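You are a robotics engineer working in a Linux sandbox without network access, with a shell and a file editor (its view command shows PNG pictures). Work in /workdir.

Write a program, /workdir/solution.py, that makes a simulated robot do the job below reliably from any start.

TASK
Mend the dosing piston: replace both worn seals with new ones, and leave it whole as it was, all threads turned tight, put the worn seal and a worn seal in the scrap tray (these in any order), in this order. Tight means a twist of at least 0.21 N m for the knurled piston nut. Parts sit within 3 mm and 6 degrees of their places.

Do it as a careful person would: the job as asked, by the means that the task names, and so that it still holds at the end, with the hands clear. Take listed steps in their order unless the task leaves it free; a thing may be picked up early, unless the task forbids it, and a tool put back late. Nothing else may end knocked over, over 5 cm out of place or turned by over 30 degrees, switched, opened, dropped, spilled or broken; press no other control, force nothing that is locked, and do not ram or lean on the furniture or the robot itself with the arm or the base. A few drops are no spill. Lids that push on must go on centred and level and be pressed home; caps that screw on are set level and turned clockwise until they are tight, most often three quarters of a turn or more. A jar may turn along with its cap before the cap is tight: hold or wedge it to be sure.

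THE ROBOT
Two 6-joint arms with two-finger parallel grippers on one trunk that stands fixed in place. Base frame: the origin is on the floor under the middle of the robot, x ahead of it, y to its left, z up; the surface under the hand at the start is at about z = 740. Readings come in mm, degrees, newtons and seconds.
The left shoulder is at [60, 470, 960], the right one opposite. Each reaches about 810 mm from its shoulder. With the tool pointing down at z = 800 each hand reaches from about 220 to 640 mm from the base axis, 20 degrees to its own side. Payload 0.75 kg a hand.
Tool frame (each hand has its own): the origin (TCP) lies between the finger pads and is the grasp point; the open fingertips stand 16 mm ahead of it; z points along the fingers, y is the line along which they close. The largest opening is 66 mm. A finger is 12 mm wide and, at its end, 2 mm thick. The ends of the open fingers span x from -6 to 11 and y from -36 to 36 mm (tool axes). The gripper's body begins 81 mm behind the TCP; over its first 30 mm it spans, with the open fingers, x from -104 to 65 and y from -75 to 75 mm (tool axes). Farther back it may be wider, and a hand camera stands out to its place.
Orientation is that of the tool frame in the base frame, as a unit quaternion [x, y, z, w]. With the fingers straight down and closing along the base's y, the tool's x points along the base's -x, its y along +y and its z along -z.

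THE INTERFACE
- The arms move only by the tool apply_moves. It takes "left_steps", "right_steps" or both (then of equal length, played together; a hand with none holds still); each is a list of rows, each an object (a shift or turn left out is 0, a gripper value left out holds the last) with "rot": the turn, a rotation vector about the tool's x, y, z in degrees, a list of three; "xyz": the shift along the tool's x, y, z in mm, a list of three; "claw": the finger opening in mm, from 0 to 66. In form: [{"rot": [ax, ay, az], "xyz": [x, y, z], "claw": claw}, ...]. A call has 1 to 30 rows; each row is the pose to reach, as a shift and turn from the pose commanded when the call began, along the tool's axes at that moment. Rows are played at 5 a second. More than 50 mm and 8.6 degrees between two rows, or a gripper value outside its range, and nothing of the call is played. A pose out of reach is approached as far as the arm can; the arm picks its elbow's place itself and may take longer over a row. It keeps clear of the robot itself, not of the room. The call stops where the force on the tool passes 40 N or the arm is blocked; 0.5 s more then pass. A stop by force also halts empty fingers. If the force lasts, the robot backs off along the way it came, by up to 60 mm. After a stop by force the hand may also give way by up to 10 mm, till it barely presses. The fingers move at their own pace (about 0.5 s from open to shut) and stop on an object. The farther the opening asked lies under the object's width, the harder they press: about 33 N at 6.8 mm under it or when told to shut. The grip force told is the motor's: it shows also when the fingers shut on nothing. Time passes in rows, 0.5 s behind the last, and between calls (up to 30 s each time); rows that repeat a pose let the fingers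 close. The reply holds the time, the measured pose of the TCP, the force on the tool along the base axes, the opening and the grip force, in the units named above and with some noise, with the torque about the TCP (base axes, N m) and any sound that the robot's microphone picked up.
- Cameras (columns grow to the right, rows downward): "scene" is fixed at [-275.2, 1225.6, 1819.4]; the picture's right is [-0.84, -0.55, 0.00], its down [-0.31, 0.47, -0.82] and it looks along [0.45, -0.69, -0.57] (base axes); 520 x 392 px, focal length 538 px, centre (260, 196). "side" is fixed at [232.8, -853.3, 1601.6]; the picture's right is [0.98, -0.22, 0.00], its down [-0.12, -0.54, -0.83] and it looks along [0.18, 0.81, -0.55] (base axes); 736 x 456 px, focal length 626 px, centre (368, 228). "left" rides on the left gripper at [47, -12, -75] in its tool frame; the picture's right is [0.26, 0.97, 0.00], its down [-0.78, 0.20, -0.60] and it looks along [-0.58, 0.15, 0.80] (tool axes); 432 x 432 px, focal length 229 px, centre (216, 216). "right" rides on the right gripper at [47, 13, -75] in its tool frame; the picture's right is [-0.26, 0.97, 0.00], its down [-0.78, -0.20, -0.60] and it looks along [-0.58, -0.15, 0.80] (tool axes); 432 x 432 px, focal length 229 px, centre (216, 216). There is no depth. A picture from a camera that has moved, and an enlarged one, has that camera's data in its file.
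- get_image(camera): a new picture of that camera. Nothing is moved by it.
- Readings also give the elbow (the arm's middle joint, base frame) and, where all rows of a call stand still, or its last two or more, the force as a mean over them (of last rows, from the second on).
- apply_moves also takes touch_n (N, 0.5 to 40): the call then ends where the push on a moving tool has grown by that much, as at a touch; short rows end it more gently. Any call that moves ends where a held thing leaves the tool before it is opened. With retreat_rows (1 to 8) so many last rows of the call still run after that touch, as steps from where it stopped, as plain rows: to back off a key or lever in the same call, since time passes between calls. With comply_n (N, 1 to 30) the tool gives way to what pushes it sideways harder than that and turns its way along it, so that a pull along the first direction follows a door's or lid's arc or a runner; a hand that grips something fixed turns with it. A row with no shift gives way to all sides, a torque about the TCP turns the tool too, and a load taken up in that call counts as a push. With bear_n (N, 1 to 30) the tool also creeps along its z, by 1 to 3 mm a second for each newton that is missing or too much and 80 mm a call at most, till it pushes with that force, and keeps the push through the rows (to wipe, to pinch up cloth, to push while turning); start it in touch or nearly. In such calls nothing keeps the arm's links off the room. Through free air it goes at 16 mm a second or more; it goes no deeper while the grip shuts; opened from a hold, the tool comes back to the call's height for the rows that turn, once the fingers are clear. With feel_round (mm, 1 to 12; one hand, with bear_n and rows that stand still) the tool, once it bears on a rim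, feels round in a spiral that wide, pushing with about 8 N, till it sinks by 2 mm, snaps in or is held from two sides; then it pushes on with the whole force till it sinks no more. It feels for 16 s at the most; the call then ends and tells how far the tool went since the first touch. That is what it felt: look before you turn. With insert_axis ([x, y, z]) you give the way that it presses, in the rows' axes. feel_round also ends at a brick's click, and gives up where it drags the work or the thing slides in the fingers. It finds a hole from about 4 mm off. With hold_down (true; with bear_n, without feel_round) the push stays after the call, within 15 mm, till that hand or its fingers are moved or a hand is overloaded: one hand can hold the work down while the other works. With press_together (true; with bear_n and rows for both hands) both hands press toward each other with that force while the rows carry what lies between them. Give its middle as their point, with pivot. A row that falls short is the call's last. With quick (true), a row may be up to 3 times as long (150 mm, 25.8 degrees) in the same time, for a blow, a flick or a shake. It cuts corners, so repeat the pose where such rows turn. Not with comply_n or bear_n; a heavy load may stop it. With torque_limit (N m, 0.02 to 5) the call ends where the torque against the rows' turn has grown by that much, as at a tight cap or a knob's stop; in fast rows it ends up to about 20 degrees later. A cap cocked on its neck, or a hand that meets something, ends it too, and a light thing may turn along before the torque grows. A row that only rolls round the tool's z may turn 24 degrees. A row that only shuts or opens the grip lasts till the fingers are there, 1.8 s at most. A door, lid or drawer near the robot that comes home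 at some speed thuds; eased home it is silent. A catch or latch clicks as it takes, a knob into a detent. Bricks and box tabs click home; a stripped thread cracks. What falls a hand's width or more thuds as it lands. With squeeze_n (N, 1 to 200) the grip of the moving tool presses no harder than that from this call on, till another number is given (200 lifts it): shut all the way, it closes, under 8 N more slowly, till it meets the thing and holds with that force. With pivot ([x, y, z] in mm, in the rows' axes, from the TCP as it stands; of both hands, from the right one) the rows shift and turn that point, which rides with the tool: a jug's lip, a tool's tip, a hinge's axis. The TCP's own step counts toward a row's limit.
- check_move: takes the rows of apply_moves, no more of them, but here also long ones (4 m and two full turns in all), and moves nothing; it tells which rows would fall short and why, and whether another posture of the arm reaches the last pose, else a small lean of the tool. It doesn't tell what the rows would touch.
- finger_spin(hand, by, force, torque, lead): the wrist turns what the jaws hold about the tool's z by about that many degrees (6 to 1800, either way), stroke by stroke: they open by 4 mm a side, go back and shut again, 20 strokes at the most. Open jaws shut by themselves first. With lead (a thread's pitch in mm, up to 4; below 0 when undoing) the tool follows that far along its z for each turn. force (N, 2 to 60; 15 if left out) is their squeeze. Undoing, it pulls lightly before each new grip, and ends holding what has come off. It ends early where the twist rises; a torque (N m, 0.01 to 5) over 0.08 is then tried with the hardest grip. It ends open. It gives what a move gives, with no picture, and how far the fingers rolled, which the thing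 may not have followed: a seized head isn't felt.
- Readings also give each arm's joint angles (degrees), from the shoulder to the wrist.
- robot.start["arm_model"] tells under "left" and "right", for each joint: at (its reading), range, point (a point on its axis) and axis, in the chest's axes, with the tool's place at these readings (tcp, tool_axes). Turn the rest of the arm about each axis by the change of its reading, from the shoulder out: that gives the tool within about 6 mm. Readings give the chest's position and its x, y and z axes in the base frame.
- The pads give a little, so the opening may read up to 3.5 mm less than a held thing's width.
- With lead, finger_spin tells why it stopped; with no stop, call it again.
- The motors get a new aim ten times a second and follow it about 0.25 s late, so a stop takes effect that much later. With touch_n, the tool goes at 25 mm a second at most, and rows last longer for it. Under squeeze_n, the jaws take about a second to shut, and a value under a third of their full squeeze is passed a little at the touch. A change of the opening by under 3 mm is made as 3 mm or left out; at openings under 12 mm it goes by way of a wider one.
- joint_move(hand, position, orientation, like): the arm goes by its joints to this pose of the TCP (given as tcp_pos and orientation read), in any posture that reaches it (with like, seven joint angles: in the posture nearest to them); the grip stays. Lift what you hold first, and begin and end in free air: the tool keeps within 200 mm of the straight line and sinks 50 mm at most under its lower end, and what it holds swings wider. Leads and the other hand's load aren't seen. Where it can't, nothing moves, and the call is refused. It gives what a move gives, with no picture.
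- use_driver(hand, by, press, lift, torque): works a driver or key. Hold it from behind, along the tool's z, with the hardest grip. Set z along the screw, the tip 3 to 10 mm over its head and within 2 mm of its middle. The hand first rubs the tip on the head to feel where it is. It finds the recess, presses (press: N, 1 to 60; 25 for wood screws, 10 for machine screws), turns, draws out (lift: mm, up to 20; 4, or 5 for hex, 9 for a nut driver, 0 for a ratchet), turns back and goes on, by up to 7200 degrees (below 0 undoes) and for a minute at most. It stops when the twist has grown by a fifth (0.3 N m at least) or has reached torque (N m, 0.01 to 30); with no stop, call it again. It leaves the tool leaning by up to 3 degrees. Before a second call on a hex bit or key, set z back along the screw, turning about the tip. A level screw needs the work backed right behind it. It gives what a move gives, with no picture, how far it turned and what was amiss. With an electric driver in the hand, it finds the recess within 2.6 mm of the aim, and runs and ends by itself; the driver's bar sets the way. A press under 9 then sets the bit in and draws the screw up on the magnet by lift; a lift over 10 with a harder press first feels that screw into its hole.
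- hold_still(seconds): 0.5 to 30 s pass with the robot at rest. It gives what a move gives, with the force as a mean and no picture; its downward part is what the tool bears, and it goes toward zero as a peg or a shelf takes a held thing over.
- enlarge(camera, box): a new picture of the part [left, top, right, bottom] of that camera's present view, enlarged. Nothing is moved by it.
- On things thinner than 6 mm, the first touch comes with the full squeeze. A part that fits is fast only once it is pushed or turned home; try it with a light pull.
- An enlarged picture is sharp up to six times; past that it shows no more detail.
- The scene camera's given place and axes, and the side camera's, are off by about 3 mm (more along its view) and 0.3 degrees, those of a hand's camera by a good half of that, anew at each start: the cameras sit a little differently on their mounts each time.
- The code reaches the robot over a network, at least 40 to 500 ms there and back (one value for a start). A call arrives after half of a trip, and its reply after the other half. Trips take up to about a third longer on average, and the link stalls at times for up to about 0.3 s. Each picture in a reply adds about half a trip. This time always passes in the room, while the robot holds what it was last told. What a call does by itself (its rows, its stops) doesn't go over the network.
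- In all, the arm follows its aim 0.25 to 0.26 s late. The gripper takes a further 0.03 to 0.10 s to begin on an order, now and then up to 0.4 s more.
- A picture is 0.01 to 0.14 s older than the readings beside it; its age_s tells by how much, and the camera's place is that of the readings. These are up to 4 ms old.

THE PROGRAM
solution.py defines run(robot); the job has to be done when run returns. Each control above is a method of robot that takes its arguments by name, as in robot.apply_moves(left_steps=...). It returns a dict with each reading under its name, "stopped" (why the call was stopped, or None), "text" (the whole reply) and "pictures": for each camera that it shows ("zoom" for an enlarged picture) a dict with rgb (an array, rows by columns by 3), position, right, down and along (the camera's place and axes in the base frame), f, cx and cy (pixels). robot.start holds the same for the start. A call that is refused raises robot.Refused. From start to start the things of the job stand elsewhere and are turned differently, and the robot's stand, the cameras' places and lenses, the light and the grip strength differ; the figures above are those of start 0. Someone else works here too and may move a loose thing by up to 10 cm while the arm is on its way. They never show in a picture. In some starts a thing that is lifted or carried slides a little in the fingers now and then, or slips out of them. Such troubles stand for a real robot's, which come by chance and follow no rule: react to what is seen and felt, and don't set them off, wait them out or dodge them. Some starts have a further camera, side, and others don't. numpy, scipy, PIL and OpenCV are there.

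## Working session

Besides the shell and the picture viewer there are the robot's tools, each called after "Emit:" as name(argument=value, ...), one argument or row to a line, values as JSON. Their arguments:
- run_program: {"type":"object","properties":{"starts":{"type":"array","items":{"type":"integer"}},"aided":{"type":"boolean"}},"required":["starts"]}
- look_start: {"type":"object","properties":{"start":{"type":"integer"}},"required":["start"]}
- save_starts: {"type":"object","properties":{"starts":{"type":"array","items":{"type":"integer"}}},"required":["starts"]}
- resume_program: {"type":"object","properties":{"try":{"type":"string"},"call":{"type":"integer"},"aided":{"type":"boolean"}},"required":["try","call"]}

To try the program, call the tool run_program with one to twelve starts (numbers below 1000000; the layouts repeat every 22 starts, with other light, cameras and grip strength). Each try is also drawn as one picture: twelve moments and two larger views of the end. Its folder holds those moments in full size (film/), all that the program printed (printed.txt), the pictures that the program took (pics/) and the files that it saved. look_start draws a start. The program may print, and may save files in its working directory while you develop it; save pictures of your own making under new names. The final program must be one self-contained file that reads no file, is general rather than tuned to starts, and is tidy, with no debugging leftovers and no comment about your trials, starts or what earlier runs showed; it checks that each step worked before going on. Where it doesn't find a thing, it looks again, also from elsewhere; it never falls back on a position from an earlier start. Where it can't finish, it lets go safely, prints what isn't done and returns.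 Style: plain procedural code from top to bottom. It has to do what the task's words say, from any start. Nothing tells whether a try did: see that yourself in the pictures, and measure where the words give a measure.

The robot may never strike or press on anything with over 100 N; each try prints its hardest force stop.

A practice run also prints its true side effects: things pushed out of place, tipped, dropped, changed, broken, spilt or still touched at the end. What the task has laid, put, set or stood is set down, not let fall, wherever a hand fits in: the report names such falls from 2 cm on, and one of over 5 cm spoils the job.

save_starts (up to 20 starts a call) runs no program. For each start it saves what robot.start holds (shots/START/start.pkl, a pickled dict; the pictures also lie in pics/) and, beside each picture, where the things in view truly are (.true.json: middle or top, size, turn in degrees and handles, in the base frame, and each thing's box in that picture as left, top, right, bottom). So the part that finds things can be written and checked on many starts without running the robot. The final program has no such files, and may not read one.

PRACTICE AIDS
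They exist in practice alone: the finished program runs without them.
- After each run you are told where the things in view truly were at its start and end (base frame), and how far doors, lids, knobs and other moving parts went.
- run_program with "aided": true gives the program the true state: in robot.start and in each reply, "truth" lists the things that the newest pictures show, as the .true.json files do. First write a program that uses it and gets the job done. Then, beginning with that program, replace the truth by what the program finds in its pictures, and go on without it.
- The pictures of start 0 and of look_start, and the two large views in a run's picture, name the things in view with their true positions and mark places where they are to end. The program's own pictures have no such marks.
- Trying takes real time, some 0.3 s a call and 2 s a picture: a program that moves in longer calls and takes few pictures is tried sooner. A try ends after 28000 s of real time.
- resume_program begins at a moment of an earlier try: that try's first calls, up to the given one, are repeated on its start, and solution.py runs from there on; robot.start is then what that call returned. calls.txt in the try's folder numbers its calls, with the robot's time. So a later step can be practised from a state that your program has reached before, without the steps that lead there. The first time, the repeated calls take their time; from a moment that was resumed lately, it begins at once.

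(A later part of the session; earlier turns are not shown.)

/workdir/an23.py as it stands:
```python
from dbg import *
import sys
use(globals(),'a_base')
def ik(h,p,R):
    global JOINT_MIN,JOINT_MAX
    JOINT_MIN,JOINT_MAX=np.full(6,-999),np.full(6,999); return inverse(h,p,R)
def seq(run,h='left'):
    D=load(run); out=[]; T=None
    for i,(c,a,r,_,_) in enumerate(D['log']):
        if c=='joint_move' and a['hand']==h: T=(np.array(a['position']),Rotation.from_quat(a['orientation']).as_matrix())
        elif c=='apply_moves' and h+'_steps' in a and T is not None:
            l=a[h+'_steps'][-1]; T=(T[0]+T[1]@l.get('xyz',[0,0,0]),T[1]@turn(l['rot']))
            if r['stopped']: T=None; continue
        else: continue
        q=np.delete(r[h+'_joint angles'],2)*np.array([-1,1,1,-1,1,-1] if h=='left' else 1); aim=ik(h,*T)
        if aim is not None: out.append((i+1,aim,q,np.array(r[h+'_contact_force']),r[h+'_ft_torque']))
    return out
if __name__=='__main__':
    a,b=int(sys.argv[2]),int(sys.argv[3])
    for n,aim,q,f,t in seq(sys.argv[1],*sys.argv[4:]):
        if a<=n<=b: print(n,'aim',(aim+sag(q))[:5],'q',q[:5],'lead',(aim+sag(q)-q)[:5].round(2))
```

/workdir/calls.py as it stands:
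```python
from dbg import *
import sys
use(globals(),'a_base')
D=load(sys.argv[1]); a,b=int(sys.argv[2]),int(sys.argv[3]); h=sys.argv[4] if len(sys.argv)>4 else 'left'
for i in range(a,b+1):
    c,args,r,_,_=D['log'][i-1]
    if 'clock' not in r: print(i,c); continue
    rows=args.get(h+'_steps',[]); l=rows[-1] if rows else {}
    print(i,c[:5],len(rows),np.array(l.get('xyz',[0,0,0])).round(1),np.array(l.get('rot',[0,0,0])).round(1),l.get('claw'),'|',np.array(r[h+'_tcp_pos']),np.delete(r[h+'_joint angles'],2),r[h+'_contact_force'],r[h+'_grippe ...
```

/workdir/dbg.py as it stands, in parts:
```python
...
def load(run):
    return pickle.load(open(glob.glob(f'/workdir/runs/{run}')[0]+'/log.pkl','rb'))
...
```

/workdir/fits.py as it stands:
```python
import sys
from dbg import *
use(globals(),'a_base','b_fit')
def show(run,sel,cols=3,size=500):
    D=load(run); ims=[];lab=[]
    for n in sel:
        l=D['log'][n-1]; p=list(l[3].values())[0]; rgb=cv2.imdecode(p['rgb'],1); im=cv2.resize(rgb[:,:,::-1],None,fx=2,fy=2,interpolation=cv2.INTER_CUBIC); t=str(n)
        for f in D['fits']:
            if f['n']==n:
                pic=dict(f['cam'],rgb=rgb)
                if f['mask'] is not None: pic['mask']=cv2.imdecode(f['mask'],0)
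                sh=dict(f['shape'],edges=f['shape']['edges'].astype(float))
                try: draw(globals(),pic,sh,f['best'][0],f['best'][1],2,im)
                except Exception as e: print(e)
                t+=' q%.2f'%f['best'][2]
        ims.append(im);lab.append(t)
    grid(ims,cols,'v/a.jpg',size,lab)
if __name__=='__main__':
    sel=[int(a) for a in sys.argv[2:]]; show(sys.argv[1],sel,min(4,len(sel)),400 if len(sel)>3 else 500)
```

Emit:
run_program(
  starts=[1,7,11,16],
  aided=true,
)

```text
start 1: the program ran to its end; ended at 663 s after 453 calls; force stops 0; side effects: none; picture: runs/022_start1/film.png
truly, at the start (base frame, mm): new seal middle [548.0, 206.0, 745.0], turned -124.0 degrees; guide ring middle [442.0, 163.0, 834.0], turned -90.0 degrees; new seal middle [297.0, 55.0, 745.0], turned -176.0 degrees; follower plate middle [442.0, 163.0, 858.0], turned -90.0 degrees; knurled piston nut middle [442.0, 163.0, 872.0], turned -90.0 degrees; worn seal middle [442.0, 163.0, 820.0], turned -90.0 degrees; worn seal middle [442.0, 163.0, 847.0], turned -90.0 degrees; scrap top [347.0, 263.0, 744.0], turned -59.0 degrees; white spares box left front ear middle [330.0, -115.0, 741.0], turned to -0.0 degrees (shut 90.0, open 0.0); white spares box left side middle [422.0, -115.0, 741.0], turned to -0.0 degrees (shut 90.0, open 0.0); white spares box inner wall middle [273.0, -222.0, 741.0], turned to -0.0 degrees (shut 90.0, open 0.0); white spares box wall top middle [301.0, -222.0, 741.0], turned to -0.0 degrees (shut 90.0, open 0.0); white spares box front wall middle [330.0, -222.0, 741.0], turned to -0.0 degrees (shut 90.0, open 0.0); bronze silencer middle [454.0, 467.0, 770.0], turned -90.0 degrees; coil plug middle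 [377.0, 443.0, 754.0], turned -90.0 degrees; scrap tray middle [347.0, 263.0, 754.0], turned -59.0 degrees
truly, at the end (base frame, mm): new seal middle [443.0, 162.0, 820.0], turned 8.0 degrees; guide ring middle [442.0, 162.0, 834.0], turned -91.0 degrees; new seal middle [442.0, 162.0, 847.0], turned -157.0 degrees; follower plate middle [443.0, 162.0, 858.0], turned -78.0 degrees; knurled piston nut middle [442.0, 163.0, 872.0], turned -30.0 degrees; worn seal middle [373.0, 278.0, 749.0], turned 177.0 degrees; worn seal middle [326.0, 248.0, 749.0], turned -20.0 degrees; scrap top [352.0, 261.0, 744.0], turned -59.0 degrees; knurled coil nut middle [312.0, 443.0, 748.0], turned 90.0 degrees; knurled coil nut middle [312.0, 503.0, 748.0], turned 90.0 degrees; seal tin middle [322.0, -433.0, 750.0], turned -78.0 degrees; coil plug middle [377.0, 443.0, 754.0], turned -90.0 degrees; coil plug middle [377.0, 503.0, 754.0], turned -90.0 degrees; knurled coil nut middle [312.0, 563.0, 748.0], turned 90.0 degrees; coil plug middle [377.0, 563.0, 754.0], turned -90.0 degrees; bronze silencer middle [454.0, 467.0, 770.0], turned -90.0 degrees
truly, parts that move: white spares box left front ear turns from 90 (shut) to 0 (open) degrees: -0 at the start, -0 to -0 on the way, -0 at the end; white spares box left side turns from 90 (shut) to 0 (open) degrees: -0 at the start, -0 to -0 on the way, -0 at the end; white spares box inner wall turns from 90 (shut) to 0 (open) degrees: -0 at the start, -0 to -0 on the way, -0 at the end; white spares box wall top turns from 90 (shut) to 0 (open) degrees: -0 at the start, -0 to -0 on the way, -0 at the end; white spares box front wall turns from 90 (shut) to 0 (open) degrees: -0 at the start, -0 to -0 on the way, -0 at the end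; white spares box right front ear turns from 90 (shut) to 0 (open) degrees: -0 at the start, -0 to -0 on the way, -0 at the end; white spares box left back ear turns from 90 (shut) to 0 (open) degrees: 0 at the start, 0 to 0 on the way, 0 at the end; white spares box left lid wing turns from 90 (shut) to 0 (open) degrees: 0 at the start, 0 to 0 on the way, 0 at the end
Trouble: the new seal is not where it was. Taking stock again.
The nut is tight with 0.37 N m.
The piston is mended and the worn seals are in the scrap tray.

start 7: the program ran to its end; ended at 712 s after 482 calls; force stops 0; side effects: none; picture: runs/022_start7/film.png
truly, at the start (base frame, mm): new seal middle [321.0, -21.0, 745.0], turned 166.0 degrees; guide ring middle [427.0, -127.0, 834.0], turned -135.0 degrees; new seal middle [356.0, -206.0, 745.0], turned 29.0 degrees; follower plate middle [427.0, -127.0, 858.0], turned -135.0 degrees; knurled piston nut middle [427.0, -127.0, 872.0], turned -135.0 degrees; worn seal middle [427.0, -127.0, 820.0], turned -135.0 degrees; worn seal middle [427.0, -127.0, 847.0], turned -135.0 degrees; scrap top [515.0, -3.0, 744.0], turned -140.0 degrees; scrap tray middle [515.0, -3.0, 754.0], turned -140.0 degrees; knurled coil nut middle [534.0, 163.0, 748.0], turned 45.0 degrees; coil plug middle [579.0, 117.0, 754.0], turned -135.0 degrees; white spares box left side middle [217.0, -309.0, 741.0], turned to -0.0 degrees (shut 90.0, open 0.0); white spares box left back ear middle [282.0, -375.0, 741.0], turned to 0.0 degrees (shut 90.0, open 0.0); piston leaflet middle [598.0, -320.0, 873.0], turned -129.0 degrees; knurled coil nut middle [576.0, 205.0, 748.0], turned 45.0 degrees; bronze silencer middle [652.0, 80.0, 770.0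], turned -135.0 degrees
truly, at the end (base frame, mm): new seal middle [428.0, -127.0, 847.0], turned 146.0 degrees; guide ring middle [427.0, -127.0, 834.0], turned -139.0 degrees; new seal middle [428.0, -127.0, 820.0], turned 176.0 degrees; follower plate middle [428.0, -126.0, 858.0], turned -163.0 degrees; knurled piston nut middle [427.0, -127.0, 871.0], turned -128.0 degrees; worn seal middle [535.0, -21.0, 749.0], turned 144.0 degrees; worn seal middle [499.0, 22.0, 749.0], turned -108.0 degrees; scrap top [517.0, -1.0, 744.0], turned -140.0 degrees; white spares box lid middle [268.0, -512.0, 741.0], turned to -0.0 degrees (shut 90.0, open 0.0); white spares box back wall middle [206.0, -451.0, 741.0], turned to -0.0 degrees (shut 90.0, open 0.0); white spares box left lid wing middle [338.0, -446.0, 741.0], turned to 0.0 degrees (shut 90.0, open 0.0); white spares box left back ear middle [282.0, -375.0, 741.0], turned to 0.0 degrees (shut 90.0, open 0.0); white spares box lid flap middle [326.0, -570.0, 741.0], turned to 0.0 degrees (shut 90.0, open 0.0); white spares box right lid wing middle [202.0, -582.0, 741.0], turned to 0.0 degrees (shut 90.0, open 0.0); white spares box middle [141.0, -385.0, 741.0], turned -135.0 degrees; white spares box left side middle [217.0, -309.0, 741.0], turned to -0.0 degrees (shut 90.0, open 0.0)
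truly, parts that move: white spares box left side turns from 90 (shut) to 0 (open) degrees: -0 at the start, -0 to -0 on the way, -0 at the end; white spares box left back ear turns from 90 (shut) to 0 (open) degrees: 0 at the start, 0 to 0 on the way, 0 at the end; white spares box left front ear turns from 90 (shut) to 0 (open) degrees: -0 at the start, -0 to -0 on the way, -0 at the end; white spares box left lid wing turns from 90 (shut) to 0 (open) degrees: 0 at the start, 0 to 0 on the way, 0 at the end; white spares box back wall turns from 90 (shut) to 0 (open) degrees: -0 at the start, -0 to -0 on the way, -0 at the end; white spares box lid turns from 90 (shut) to 0 (open) degrees: -0 at the start, -0 to -0 on the way, -0 at the end; white spares box lid flap turns from 90 (shut) to 0 (open) degrees: 0 at the start, 0 to 0 on the way, 0 at the end; white spares box right lid wing turns from 90 (shut) to 0 (open) degrees: 0 at the start, 0 to 0 on the way, 0 at the end
The nut is tight with 0.40 N m.
The piston is mended and the worn seals are in the scrap tray.

start 11: the program ran to its end; ended at 921 s after 541 calls; force stops 0; side effects: none; picture: runs/022_start11/film.png
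truly, at the start (base frame, mm): new seal middle [379.0, 123.0, 745.0], turned 101.0 degrees; guide ring middle [492.0, 213.0, 834.0], turned -90.0 degrees; new seal middle [501.0, 96.0, 745.0], turned -144.0 degrees; follower plate middle [492.0, 213.0, 858.0], turned -90.0 degrees; knurled piston nut middle [492.0, 213.0, 872.0], turned -90.0 degrees; worn seal middle [492.0, 213.0, 820.0], turned -90.0 degrees; worn seal middle [492.0, 213.0, 847.0], turned -90.0 degrees; scrap top [383.0, 276.0, 744.0], turned -120.0 degrees; seal tin middle [372.0, -383.0, 750.0], turned -78.0 degrees; fuse carton middle [462.0, -387.0, 750.0], turned -96.0 degrees; filter cartridge middle [552.0, -382.0, 750.0], turned -90.0 degrees; white spares box right front ear middle [380.0, -280.0, 741.0], turned to -0.0 degrees (shut 90.0, open 0.0); white spares box right side middle [472.0, -280.0, 741.0], turned to -0.0 degrees (shut 90.0, open 0.0); scrap tray middle [383.0, 276.0, 754.0], turned -120.0 degrees; coil plug middle [427.0, 493.0, 754.0], turned -90.0 degrees; knurled coil nut middle [362.0, 493.0, 748.0], turned 90.0 degrees
truly, at the end (base frame, mm): new seal middle [492.0, 212.0, 847.0], turned -174.0 degrees; guide ring middle [492.0, 212.0, 834.0], turned -93.0 degrees; new seal middle [492.0, 212.0, 820.0], turned -136.0 degrees; follower plate middle [492.0, 212.0, 858.0], turned -104.0 degrees; knurled piston nut middle [492.0, 213.0, 871.0], turned 118.0 degrees; worn seal middle [411.0, 261.0, 749.0], turned -130.0 degrees; worn seal middle [357.0, 293.0, 749.0], turned -88.0 degrees; scrap top [385.0, 271.0, 744.0], turned -119.0 degrees; knurled coil nut middle [362.0, 493.0, 748.0], turned 90.0 degrees; seal tin middle [372.0, -383.0, 750.0], turned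 -78.0 degrees; knurled coil nut middle [362.0, 553.0, 748.0], turned 90.0 degrees; coil plug middle [427.0, 493.0, 754.0], turned -90.0 degrees; knurled coil nut middle [362.0, 613.0, 748.0], turned 90.0 degrees; coil plug middle [427.0, 553.0, 754.0], turned -90.0 degrees; bronze silencer middle [504.0, 517.0, 770.0], turned -90.0 degrees; fuse carton middle [462.0, -387.0, 750.0], turned -96.0 degrees
truly, parts that move: white spares box right front ear turns from 90 (shut) to 0 (open) degrees: -0 at the start, -0 to -0 on the way, -0 at the end; white spares box right side turns from 90 (shut) to 0 (open) degrees: -0 at the start, -0 to -0 on the way, -0 at the end; white spares box left side turns from 90 (shut) to 0 (open) degrees: -0 at the start, -0 to -0 on the way, -0 at the end; white spares box left back ear turns from 90 (shut) to 0 (open) degrees: 0 at the start, 0 to 0 on the way, 0 at the end; white spares box left front ear turns from 90 (shut) to 0 (open) degrees: -0 at the start, -0 to -0 on the way, -0 at the end; white spares box front wall turns from 90 (shut) to 0 (open) degrees: -0 at the start, -0 to -0 on the way, -0 at the end; white spares box wall top turns from 90 (shut) to 0 (open) degrees: -0 at the start, -0 to -0 on the way, -0 at the end; white spares box inner wall turns from 90 (shut) to 0 (open) degrees: -0 at the start, -0 to -0 on the way, -0 at the end
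Trouble: the nut is not seen. Taking stock again.
Trouble: the follower plate does not come off. Taking stock again.
Trouble: the new seal is not where it was. Taking stock again.
The nut is tight with 0.39 N m.
The piston is mended and the worn seals are in the scrap tray.

start 16: the program ran to its end; ended at 794 s after 551 calls; force stops 0; side effects: none; picture: runs/022_start16/film.png
truly, at the start (base frame, mm): new seal middle [297.0, -35.0, 745.0], turned 140.0 degrees; guide ring middle [442.0, 13.0, 834.0], turned -90.0 degrees; new seal middle [483.0, -130.0, 745.0], turned 101.0 degrees; follower plate middle [442.0, 13.0, 858.0], turned -90.0 degrees; knurled piston nut middle [442.0, 13.0, 872.0], turned -90.0 degrees; worn seal middle [442.0, 13.0, 820.0], turned -90.0 degrees; worn seal middle [442.0, 13.0, 847.0], turned -90.0 degrees; scrap top [445.0, 146.0, 744.0], turned -78.0 degrees; scrap tray middle [445.0, 146.0, 754.0], turned -78.0 degrees; white spares box left front ear middle [330.0, -265.0, 741.0], turned to -0.0 degrees (shut 90.0, open 0.0); white spares box left side middle [422.0, -265.0, 741.0], turned to -0.0 degrees (shut 90.0, open 0.0); coil plug middle [377.0, 293.0, 754.0], turned -90.0 degrees; knurled coil nut middle [312.0, 293.0, 748.0], turned 90.0 degrees; bronze silencer middle [454.0, 317.0, 770.0], turned -90.0 degrees; pressure gauge middle [510.0, 317.0, 778.0], turned -90.0 degrees; white spares box left back ear middle [514.0, -266.0, 741.0], turned to 0.0 degrees (shut 90.0, open 0.0)
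truly, at the end (base frame, mm): new seal middle [442.0, 12.0, 847.0], turned -165.0 degrees; guide ring middle [442.0, 12.0, 834.0], turned -91.0 degrees; new seal middle [442.0, 12.0, 820.0], turned 64.0 degrees; follower plate middle [442.0, 13.0, 858.0], turned -91.0 degrees; knurled piston nut middle [442.0, 13.0, 871.0], turned -52.0 degrees; worn seal middle [471.0, 141.0, 749.0], turned -57.0 degrees; worn seal middle [410.0, 127.0, 749.0], turned -63.0 degrees; scrap top [443.0, 138.0, 744.0], turned -77.0 degrees; white spares box right front ear middle [330.0, -480.0, 741.0], turned to -0.0 degrees (shut 90.0, open 0.0); knurled coil nut middle [312.0, 413.0, 748.0], turned 90.0 degrees; white spares box inner wall middle [273.0, -372.0, 741.0], turned to -0.0 degrees (shut 90.0, open 0.0); seal tin middle [322.0, -583.0, 750.0], turned -78.0 degrees; white spares box wall top middle [301.0, -372.0, 741.0], turned to -0.0 degrees (shut 90.0, open 0.0); white spares box front wall middle [330.0, -372.0, 741.0], turned to -0.0 degrees (shut 90.0, open 0.0); coil plug middle [377.0, 413.0, 754.0], turned -90.0 degrees; knurled coil nut middle [312.0, 353.0, 748.0], turned 90.0 degrees
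truly, parts that move: white spares box left front ear turns from 90 (shut) to 0 (open) degrees: -0 at the start, -0 to -0 on the way, -0 at the end; white spares box left side turns from 90 (shut) to 0 (open) degrees: -0 at the start, -0 to -0 on the way, -0 at the end; white spares box left back ear turns from 90 (shut) to 0 (open) degrees: 0 at the start, 0 to 0 on the way, 0 at the end; white spares box right front ear turns from 90 (shut) to 0 (open) degrees: -0 at the start, -0 to -0 on the way, -0 at the end; white spares box inner wall turns from 90 (shut) to 0 (open) degrees: -0 at the start, -0 to -0 on the way, -0 at the end; white spares box wall top turns from 90 (shut) to 0 (open) degrees: -0 at the start, -0 to -0 on the way, -0 at the end; white spares box front wall turns from 90 (shut) to 0 (open) degrees: -0 at the start, -0 to -0 on the way, -0 at the end; white spares box right side turns from 90 (shut) to 0 (open) degrees: -0 at the start, -0 to -0 on the way, -0 at the end
Trouble: the follower plate slipped out of the fingers. Taking stock again.
The nut is tight with 0.42 N m.
The piston is mended and the worn seals are in the scrap tray.
```

```bash
cd /workdir && mkdir -p bak && cp -r src bak/src_022 && for s in 1 7 11 16; do echo == $s; grep -v "leaflet\|tray \|spotted\|fingers \|  stack" runs/022_start$s/log.txt | grep -B4 "TROUBLE" | cut -c1-140; grep "through\|entered\|seated\|started" runs/022_start$s/log.txt | sed 's/  */ /g' | awk '{$2=""; if($3=="through" && !f){printf "\n"; f=1}; if($3=="seated"||$3=="started"){f=0}; printf "%s |", substr($0,1,62)}'; echo; done
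```

```text
== 1
 172  257.5   measure [ 0.41  0.12 -0.48] [-0.09  0.22] 0.71 [-0.54 -0.67 -5.94]
 172  257.5 CHECKPOINT build 0
 172  257.5 PICK new seal left [549. 209. 740.] cost 56 lean -6 yaw -100 room 17
 176  267.7   measure failed [  1.17 -31.32   7.97] [-0.34  0.27] 0.26
 176  267.7 TROUBLE the new seal is not where it was

209  through [-0.17 -0.09 0. ] [0. 0.16] 0.62 |210  entered [ 0.5 -0.49 -7.29] |213  seated [ 0.07 -0.09 0.51] [-1.0, 0.2, 11.4] |
236  through [ 0.06 -0.07 -0.21] [-0.07 -0.29] 0.67 |238  entered [ 0.49 -0.37 -8.67] |241  seated [ 0.61 -0.39 -0.39] [-2.0, 1.6, 12.7] |
263  through [ 0.77 0.25 -0.89] [ 0.14 -0.71] 0.58 |266  entered [ 1.06 -0.51 -7.25] |269  seated [ 0.48 -0.47 -2.15] [-0.7, 1.0, 6.9] |
292  through [ 0.27 -0.21 -0.05] [0.51 0.13] 0.65 |296  entered [ 0.27 -0.22 -5.06] |299  seated [ 0.19 0.3 -0.23] [-0.2, 0.7, 13.2] |
320  through [-1.05 0.24 0.06] [0.5 1.01] 0.65 |322  entered [ 0.04 0.04 -5.05] |323  started 0.08 |
== 7

185  through [0.15 0.1 0.47] [0.19 0.16] 0.63 |197  entered [ 0.58 0.8 -6.92] |200  seated [-0.17 0.07 1.3 ] [-0.5, 0.9, 8.1] |
222  through [-0.32 0.54 -0.2 ] [ 0.07 -0.24] 0.64 |229  entered [ -0.04 0.25 -11.08] |232  seated [0.26 0.2 0.13] [-1.7, -0.6, 10.8] |
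254  through [-0.31 0.22 -0.37] [ 0.09 -0.72] 0.54 |255  entered [-0.15 0.11 -8.22] |258  seated [ 0.16 0.32 -0.68] [-1.0, -1.4, 8.3] |
279  through [-0.12 0.09 -0.04] [ 0.04 -0.38] 0.62 |283  entered [-0.37 0.72 -6.07] |286  seated [ 0.34 0.73 -0.58] [-2.4, -2.1, 13.3] |
307  through [-0.44 -0.25 -0.1 ] [-0.26 0.58] 0.65 |320  entered [ 0.04 0.49 -2.59] |321  started 0.05 |
== 11
  92  160.4    crept 11 4.7
  93  162.0    crept 11 5.0
  94  163.6    crept 11 5.5
  98  169.1   nut [-2.17  0.36  6.19] 0.19 [-3.57  1.52 36.08] [-1.13 -0.85]
  98  169.1 TROUBLE the nut is not seen
--
 124  239.9 CHECKPOINT strip 4
 126  247.1   measure [-0.3  -0.18 -0.12] [ 0.02 -0.04] 0.59 [-3.14 -0.98  2.89]
 128  250.5    settled 1 [ 0.35 -0.81 -0.03]
 129  252.0   shut follower plate 45.0 33.3 [ 0.45 -0.71 -0.03]
 130  253.8 TROUBLE the follower plate does not come off
--
 307  543.6 CHECKPOINT build 2
 307  543.6 PICK new seal left [380. 126. 740.] cost 0 lean 0 yaw 0 room 24
 310  550.8   measure [ 1.02 -0.8   0.88] [0.17 0.85] 0.82 [-2.8  -0.49  2.91]
 312  553.0   measure failed [ 3.93 -1.47  4.44] [ 0.25 -0.61] 0.03
 312  553.0 TROUBLE the new seal is not where it was

270  through [ 0.54 -0.13 -0.05] [-0.17 0.17] 0.76 |271  entered [ 0.08 -0.2 -7.95] |274  seated [-0.29 -0.4 0.87] [-3.4, 1.2, 10.6] |
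295  through [-0.13 -0.47 -0.28] [-0.29 -0.09] 0.67 |298  entered [ 0.51 -0.09 -8.52] |301  seated [ 0.73 -0.48 -0.45] [-2.0, 2.2, 13.3] |
341  through [ 0.24 0.63 -0.37] [-0.38 -0.39] 0.61 |344  entered [ 1.11 -0.72 -7.06] |347  seated [ 0.84 -0.22 -1.48] [3.3, -1.6, 2.5] |
368  through [-0.26 -0.6 0.07] [0.25 0.12] 0.73 |373  entered [-0.37 0.78 -7.85] |376  seated [ 0.3 0.41 -0.2 ] [0.1, -0.2, 5.5] |
396  through [-0.43 -0.33 0.11] [0.09 0.36] 0.74 |400  entered [ 0.15 0.11 -2.58] |401  started 0.1 |
== 16
 315  460.1   measure [ 0.45  0.59 -0.12] [ 0.39 -0.56] 0.82 [ 4.41 -0.04 -4.73]
 316  461.8    settled 0 [-0.45  0.33  0.84]
 317  463.2   shut follower plate 43.2 32.9 [-0.35  0.43  1.04]
 318  464.5 STOPPED stopped in row 2 (left hand): the held thing left the tool; the commanded pose is now the measured one []
 318  464.5 TROUBLE the follower plate slipped out of the fingers

242  through [ 1.19 -0.12 0.28] [0.19 0.14] 0.78 |244  entered [-0.63 0.42 -8.43] |247  seated [0.45 0.25 1.19] [-2.2, 3.2, 9.0] |
268  through [ 0.68 -1.24 0.29] [ 0.29 -0.01] 0.73 |271  entered [ -0.33 0.44 -10.52] |274  seated [0.27 0.46 0.01] [-1.3, 1.2, 9.0] |
299  through [ 0.5 -1.31 -0.86] [-0.22 -0.06] 0.65 |301  entered [ 0.04 -0.12 -6.76] |304  seated [ 0.92 0.15 -1.4 ] [0.9, 0.0, 9.1] |
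345  through [ 0.58 -0.67 0.11] [0.2 0.16] 0.79 |350  entered [-0.72 -0.08 -8.55] |353  seated [ 0.23 -0.13 0.44] [-1.2, 1.7, 7.6] |
373  through [ 0.27 -0.62 0.24] [ 0.18 -0.01] 0.65 |381  entered [-0.09 -1. -1.87] |384  through [-0.03 -0.11 0.05] [ 0.02 -0.14] 0.65 |390  entered [-0.03 -0.38 0.27] |393  through [0.31 0.05 0.15] [ 0.14 -0.12] 0.64 |398  entered [ 0.48 -0.99 -1.62] |401  through [0.12 0.11 0.12] [ 0.05 -0.07] 0.66 |405  entered [ 1.35 -1.76 -0.38] |408  through [-0.18 0.15 0.24] [ 0.07 -0.12] 0.66 |412  entered [ 0.07 -1.1 -3.54] |413  started 0.08 |
```

View /workdir/runs/022_start16/film.png

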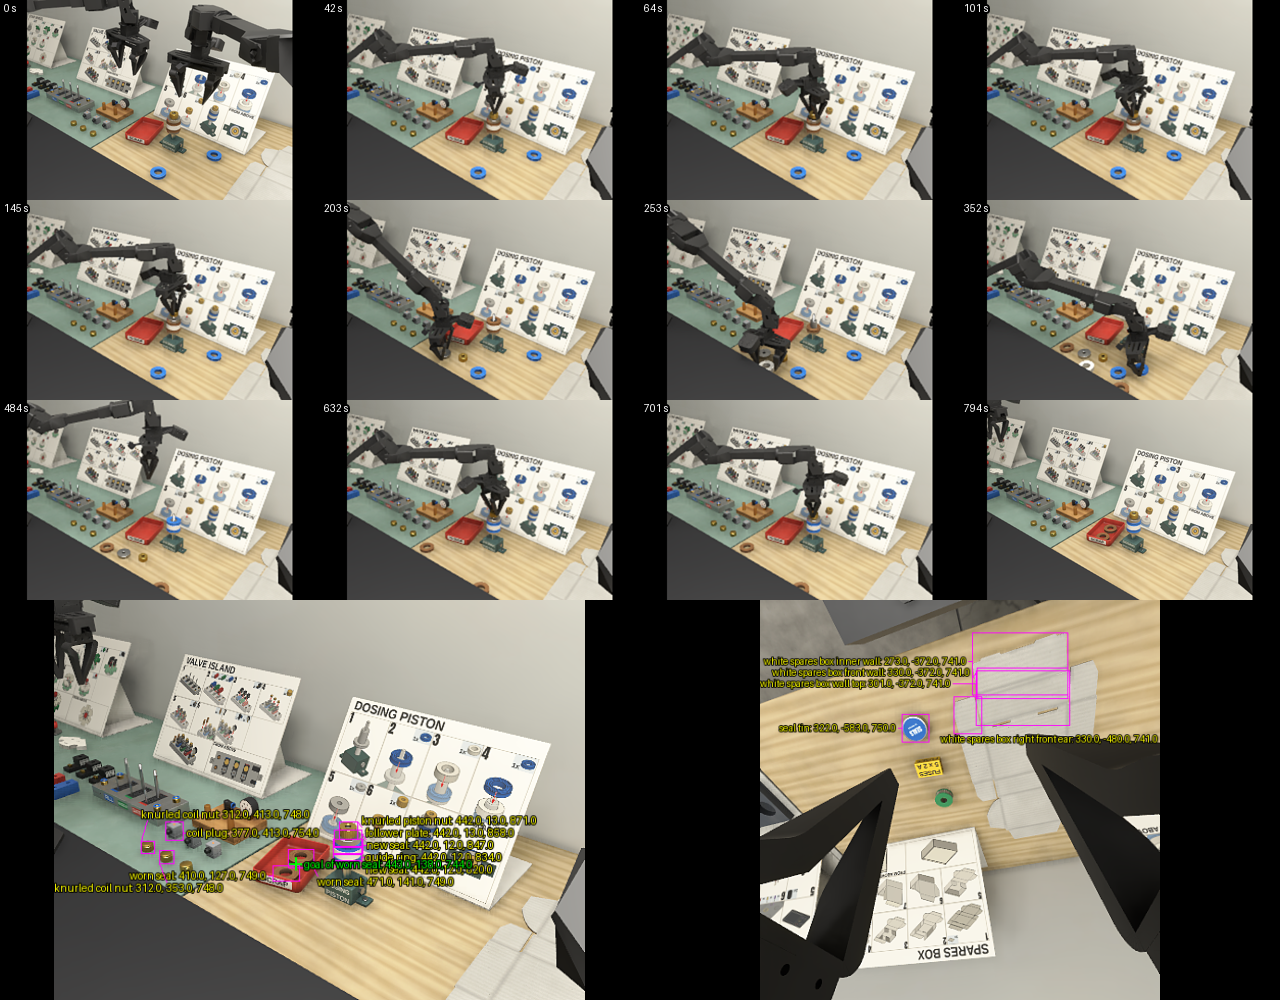

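```bash
cd /workdir && grep -v "leaflet\|  tray [0-9]\|fingers " runs/022_start11/log.txt | awk '$1>=70 && $1<=200' | cut -c1-130 | grep -v "settled\|shut" | head -75; python3 fits.py 022_start11 98 104 126
```

```text
  70  125.8    crept 11 0.2
  71  127.3    crept 11 0.2
  75  132.8   nut [-0.07 -0.38  7.21] 0.82 [ 0.53  0.32 27.28] [ 0.01 -0.12]
  80  141.2   undone -149.2 -0.05 27.9
  81  142.7    crept 11 0.1
  82  144.3    crept 11 0.2
  83  145.9    crept 11 0.2
  87  151.3   nut [-0.6  -0.8   8.38] 0.84 [-0.57  0.22 28.88] [-0.1  -0.36]
  91  158.9   undone -149.6 -0.04 28.8
  92  160.4    crept 11 4.7
  93  162.0    crept 11 5.0
  94  163.6    crept 11 5.5
  98  169.1   nut [-2.17  0.36  6.19] 0.19 [-3.57  1.52 36.08] [-1.13 -0.85]
  98  169.1 TROUBLE the nut is not seen
 103  178.5   stack [0.25 0.31 0.27 0.32 0.59 0.46 0.47 0.45 0.45 0.45 0.45]
 103  178.5   measure [-0.13  0.29  0.12] [-0.04  0.05] 0.59 [-3.11 -1.    2.89]
 110  197.9   spotted new seal [501.74  98.37 740.73] 0.98
 110  197.9   spotted new seal [379.74 124.37 740.73] 0.97
 110  197.9   spotted nut [467.74 242.37 740.73] 0.54
 117  218.5   spotted new seal [501.74  98.37 740.73] 0.98
 117  218.5   spotted new seal [379.74 124.37 740.73] 0.97
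 117  218.5   spotted nut [365.74 492.37 740.73] 0.58
 124  239.9   spotted new seal [381.74 126.37 740.73] 0.99
 124  239.9   spotted new seal [501.74  98.37 740.73] 0.98
 124  239.9   spotted nut [365.74 492.37 740.73] 0.58
 124  239.9 CHECKPOINT strip 4
 126  247.1   measure [-0.3  -0.18 -0.12] [ 0.02 -0.04] 0.59 [-3.14 -0.98  2.89]
 130  253.8 TROUBLE the follower plate does not come off
 131  255.4    crept 12 0.4
 132  256.9    crept 12 0.4
 133  258.5    crept 12 0.4
 138  263.1   stack [0.35 0.33 0.27 0.47 0.45 0.45 0.52 0.59 0.65 0.59 0.54]
 138  263.1   measure [ 0.33 -0.38 -0.27] [-0.06  0.01] 0.65 [-3.08 -0.95  2.89]
 144  281.8   spotted new seal [503.76  97.8  740.34] 0.98
 144  281.8   spotted new seal [379.76 125.8  740.34] 0.97
 144  281.8 CHECKPOINT strip 5
 146  287.6   measure [-0.05  0.22  0.11] [-0.02  0.04] 0.65 [-3.05 -0.98  2.89]
 150  296.4   nut [-0.17 -0.38  6.02] 0.83 [-1.82  0.27 23.75] [-0.36  0.19]
 154  303.9   undone -149.4 -0.11 29.1
 155  305.5    crept 11 0.0
 156  307.1    crept 11 0.0
 157  308.6    crept 11 0.1
 161  314.1   nut [-0.18 -0.1   7.14] 0.81 [-0.22 -0.13 25.05] [ 0.19 -0.25]
 164  320.6   undone -149.0 -0.04 28.8
 165  322.1    crept 11 0.0
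 166  323.7    crept 11 0.0
 167  325.3    crept 11 0.1
 171  330.8   nut [ 0.07 -0.45  8.65] 0.83 [-0.32  0.27 27.35] [ 0.07 -0.25]
 174  337.2   undone -149.0 -0.06 27.9
 175  338.8    crept 11 3.6
 176  340.4    crept 11 5.8
 177  341.9    crept 11 6.5
 178  343.1 PARK nut left [530. 334. 740.] cost 18 lean 0 yaw 0 room 23
 180  348.7   spot [np.float64(0.0)]
 183  354.4   down [ 1.08 -0.72  0.64]
 185  356.5 CHECKPOINT strip 4
 189  361.6   measure [-1.07  1.07  0.32] [-0.52 -0.63] 0.58 [-2.9  -0.17  2.91]
 194  369.6 PARK follower plate left [470. 376. 740.] cost 24 lean 0 yaw 0 room 21
 196  372.6   spot [np.float64(0.11), np.float64(0.0)]
 199  378.6   down [-0.38  0.58  1.14]Traceback (most recent call last):
  File "/workdir/fits.py", line 19, in <module>
    sel=[int(a) for a in sys.argv[2:]]; show(sys.argv[1],sel,min(4,len(sel)),400 if len(sel)>3 else 500)
                                        ~~~~^^^^^^^^^^^^^^^^^^^^^^^^^^^^^^^^^^^^^^^^^^^^^^^^^^^^^^^^^^^^
  File "/workdir/fits.py", line 7, in show
    l=D['log'][n-1]; p=list(l[3].values())[0]; rgb=cv2.imdecode(p['rgb'],1); im=cv2.resize(rgb[:,:,::-1],None,fx=2,fy=2,interpolation=cv2.INTER_CUBIC); t=str(n)
                       ~~~~~~~~~~~~~~~~~~~^^^
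IndexError: list index out of range
```

View /workdir/v/a.jpg

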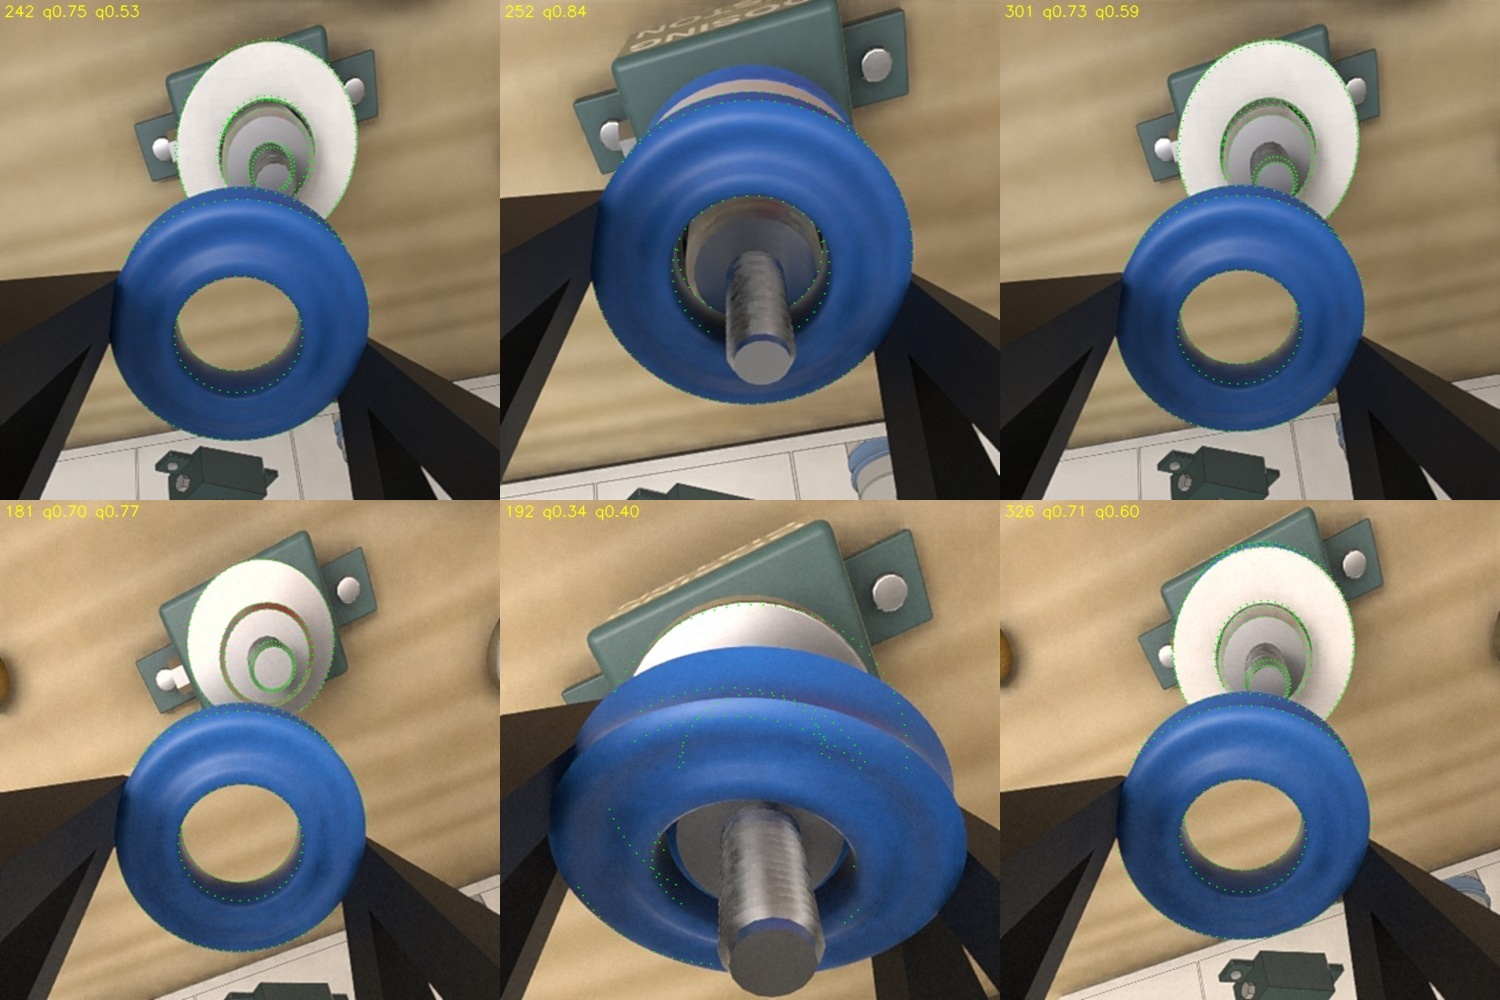

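```bash
cd /workdir && python3 - <<'E'
s=open('fits.py').read()
s=s.replace("        l=D['log'][n-1];","        while not D['log'][n-1][3]: n-=1\n        l=D['log'][n-1];")
open('fits.py','w').write(s)
E
python3 fits.py 022_start11 98 103 138 && python3 calls.py 022_start11 91 95 left; python3 an23.py 022_start11 91 95 | head
```

```text
91 apply 13 [0 0 0] [   0.     0.  -299.3] None | [493.3 215.4 894.6] [ 31.4  34.1  71.5  -2.4  75.5 149.6] [-0.7, 1.4, 0.6] 28.8 
92 apply 4 [ -0.9  -1.7 -14.4] [ 0.5  1.1 -0.3] None | [492.2 214.9 899.3] [ 31.4  33.6  71.5  -2.1  75.9 149.8] [0.9, -1.2, -2.9] 28.8 
93 apply 4 [-0.1  1.2  0.3] [-0.4 -0.1 -0.3] None | [490.6 215.2 899.6] [ 31.4  33.6  71.5  -1.9  76.4 149.9] [-0.1, -0.4, -2.3] 28.8 
94 apply 4 [-1.2  1.5  0.3] [-0.4 -0.4 -0.1] None | [489.5 215.1 900.1] [ 31.4  33.5  71.5  -1.7  76.6 150. ] [2.5, -0.7, -1.2] 28.8 
95 apply 1 [-0.5  0.8  8. ] [-0.5 -0.8  0.3] None | [490.4 215.1 900.3] [ 31.4  33.5  71.5  -1.8  76.5 150. ] [2.3, -1.6, -1.5] 28.8 
91 aim [-31.6  34.1  71.6   2.4  75.4] q [-31.4  34.1  71.5   2.4  75.5] lead [-0.2  0.   0.1 -0.  -0.1]
92 aim [-31.4   32.51  71.52   2.26  75.88] q [-31.4  33.6  71.5   2.1  75.9] lead [-0.   -1.09  0.02  0.16 -0.02]
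93 aim [-31.4   32.54  71.52   1.96  76.09] q [-31.4  33.6  71.5   1.9  76.4] lead [-0.   -1.06  0.02  0.06 -0.31]
94 aim [-31.4   32.57  71.52   1.76  76.58] q [-31.4  33.5  71.5   1.7  76.6] lead [-0.   -0.93  0.02  0.06 -0.02]
95 aim [-31.4  33.5  71.5   1.7  76.6] q [-31.4  33.5  71.5   1.8  76.5] lead [-0.   0.   0.  -0.1  0.1]
```

View /workdir/v/a.jpg

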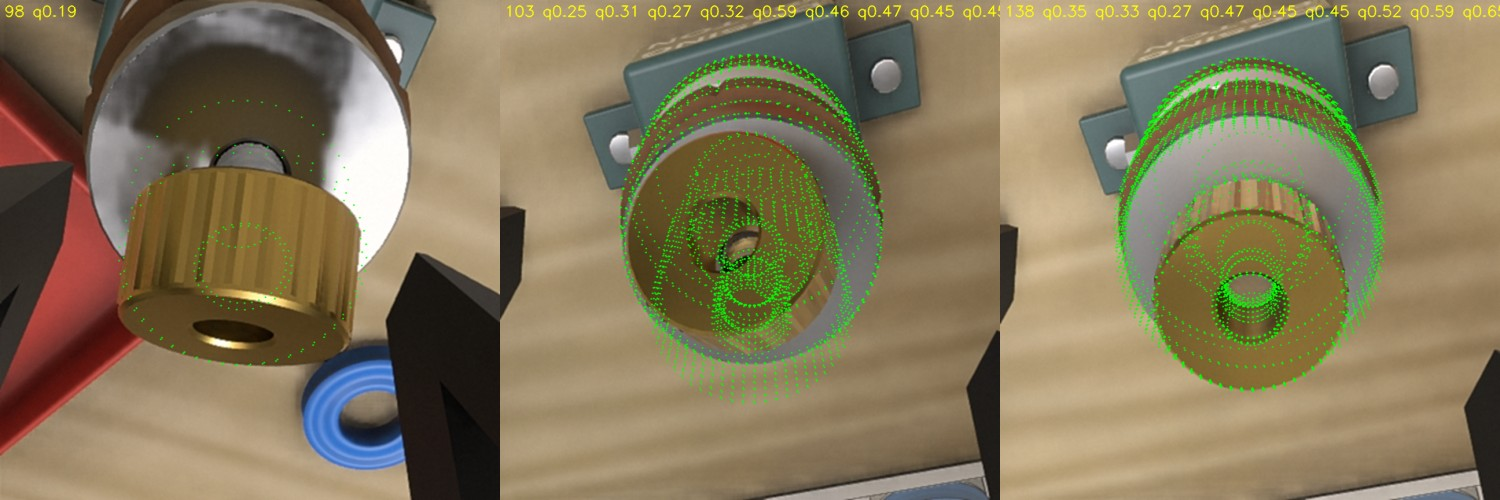

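```bash
cd /workdir && for s in 1 7 11 16; do echo == $s; sed -n '/CHECKPOINT scrap/,$p' runs/022_start$s/log.txt | grep "PICK\|rim\|TRAY\|down\|shut\|PARK\|STOP\|END\|shift" | cut -c1-120; done; n=$(grep "tray rim" runs/022_start16/log.txt | awk '{print $1}'); python3 fits.py 022_start16 $n $(grep "tray rim" runs/022_start7/log.txt | head -0)
```

```text
== 1
 405  576.3 PICK worn seal left [303. 141. 739.] cost 1 lean 0 yaw -10 room 20
 413  589.4   shut worn seal 48.0 3.6 [ 0.55 -0.41  0.36]
 417  596.0   tray rim [ 0.35 -0.59  1.35] [0.01 0.   0.53] 0.98
 417  596.0 TRAY worn seal left [324. 251. 743.] cost 155 lean 0 yaw 70 room 5
 420  601.3   down [-1.08  0.74 -0.86]
 422  603.0 PICK worn seal left [473. 347. 739.] cost 0 lean 0 yaw 0 room 25
 431  616.9   shut worn seal 46.1 3.1 [ 0.26 -0.25  1.1 ]
 435  622.3   tray rim [ 0.38 -0.62  1.49] [-0.    0.01  0.21] 0.97
 435  622.3 TRAY worn seal left [373. 279. 743.] cost 157 lean 0 yaw -80 room 5
 438  631.0   down [-1.25  2.05 -0.66]
 453  662.7 END real 528 s, cpu 57 s
== 7
 398  568.0 PICK worn seal right [251. -63. 740.] cost 75 lean -24 yaw -20 room 24
 409  585.0   shut worn seal 47.5 5.2 [-0.93 -0.01 -1.17]
 413  593.5   tray rim [ 1.92  0.69 -0.71] [-0.01 -0.   -1.16] 0.98
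 413  593.5 TRAY worn seal right [536. -29. 745.] cost 254 lean -24 yaw 150 room 4
 416  599.3   down [ 0.43  1.81 -0.43]
 418  601.1 PICK worn seal right [ 370. -315.  740.] cost 0 lean 0 yaw 0 room 40
 427  617.7   shut worn seal 46.5 4.7 [-0.02  0.62  0.09]
 429  620.3 PARK worn seal right [341. -14. 741.] cost 70 lean 0 yaw 0 room 41
 434  629.2   down [-1.05  0.38 -0.12]
 436  631.9 PICK worn seal left [340. -14. 740.] cost 107 lean 16 yaw 0 room 37
 449  649.8   shift left [ 1.67 -7.85  1.54]
 457  660.8   shut worn seal 47.5 4.3 [ 0.41  0.81 -1.23]
 461  665.8   tray rim [-2.44 -2.08  0.99] [ 0.02  0.01 -0.54] 0.97
 461  665.8 TRAY worn seal left [497.  12. 745.] cost 201 lean 16 yaw 0 room 4
 464  670.7   down [-0.15 -0.81 -0.93]
 482  711.9 END real 577 s, cpu 52 s
== 11
 488  825.4 PICK worn seal left [410.  54. 742.] cost 0 lean 0 yaw 0 room 34
 498  842.5   shut worn seal 47.7 4.0 [-1.34  0.38  0.38]
 502  848.3   tray rim [ 1.58  2.55 -0.35] [-0.01 -0.   -1.77] 0.97
 502  848.3 TRAY worn seal left [357. 298. 746.] cost 144 lean 0 yaw 0 room 5
 505  854.4   down [-1.41  0.38 -3.28]
 506  855.7   down [ 1.69 -1.12 -3.58]
 508  858.1 PICK worn seal left [302.  52. 742.] cost 0 lean 0 yaw 0 room 42
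 519  875.1   shut worn seal 48.0 3.8 [-0.28 -0.09 -0.35]
 523  880.9   tray rim [ 7.14 -6.63 -0.55] [-0.   -0.02  0.83] 0.92
 523  880.9 TRAY worn seal left [412. 262. 746.] cost 162 lean 0 yaw -40 room 4
 526  886.8   down [-0.1   0.09 -1.88]
 541  921.1 END real 676 s, cpu 69 s
== 16
 496  702.2 PICK worn seal left [247. -75. 744.] cost 27 lean 4 yaw -100 room 21
 507  719.9   shut worn seal 46.8 4.3 [ 1.05 -0.74  3.22]
 511  728.0   tray rim [-2.23 -6.24  0.65] [-0.    0.01  1.7 ] 0.98
 511  728.0 TRAY worn seal left [470. 154. 748.] cost 160 lean 4 yaw 20 room 5
 514  733.7   down [ 1.43 -1.81  1.93]
 516  735.7 PICK worn seal left [283. 195. 744.] cost 0 lean 0 yaw 0 room 26
 529  752.1   shut worn seal 45.6 4.1 [ 0.05 -0.71 -1.12]
 533  757.2   tray rim [-2.56 -5.16  0.58] [-0.01  0.04  0.17] 0.93
 533  757.2 TRAY worn seal left [413. 135. 748.] cost 146 lean 0 yaw 20 room 5
 536  762.5   down [-0.37 -0.23  1.46]
 551  793.8 END real 613 s, cpu 61 s
```

View /workdir/v/a.jpg

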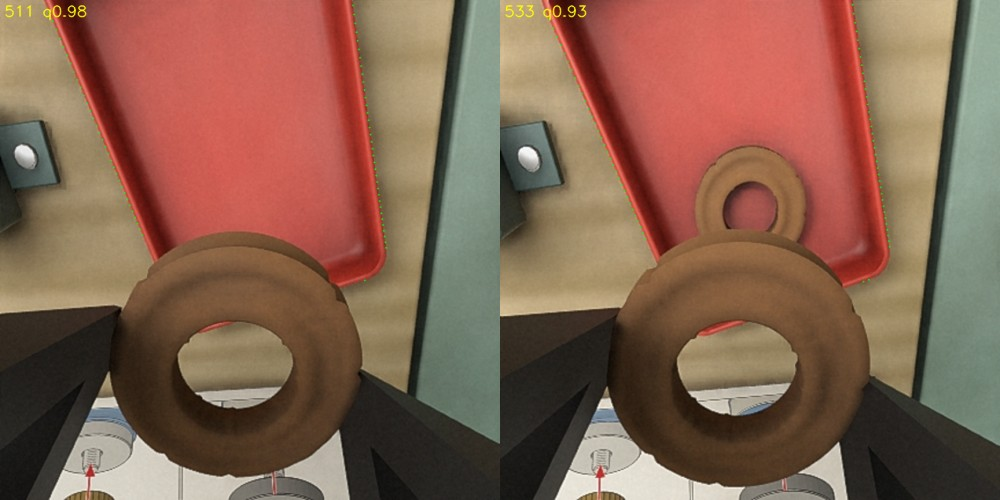

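```bash
cd /workdir && python3 - <<'E'
import pickle, numpy as np, cv2, glob
L=pickle.load(open('lay.pkl','rb'))
for i in (0,21): print(i, L[i]['P'], L[i]['seals'].tolist(), L[i]['leaflet'][0].round(), L[i]['leaflet'][1][:2,0].round(2), L[i]['tray'][0])
ims=[]
for i in (0,21):
    f=sorted(glob.glob('shots/%d/pics/*.png'%i)); print(f)
    for g in f:
        if 'side' in g or 'scene' in g:
            im=cv2.imread(g); ims.append(cv2.resize(im,(int(im.shape[1]*450/im.shape[0]),450)))
W=max(sum(i.shape[1] for i in ims[:2]),sum(i.shape[1] for i in ims[2:]))
rows=[np.hstack(r) for r in (ims[:2],ims[2:])]
cv2.imwrite('v/a.jpg',np.vstack([np.pad(r,((0,0),(0,W-r.shape[1]),(0,0))) for r in rows]))
E
```

```text
0 [542. 163. 815.] [[406.0, 1.0, 745.0], [639.0, 78.0, 745.0]] [729. 129. 815.] [1.   0.05] [410. 182. 740.]
21 [392. 163. 815.] [[454.0, 54.0, 745.0], [465.0, 128.0, 745.0]] [511. 157. 815.] [ 0.85 -0.53] [391. 303. 740.]
['shots/0/pics/000_left.png', 'shots/0/pics/000_right.png', 'shots/0/pics/000_scene.png', 'shots/0/pics/000_side.png']
['shots/21/pics/000_left.png', 'shots/21/pics/000_right.png', 'shots/21/pics/000_scene.png', 'shots/21/pics/000_side.png']
```

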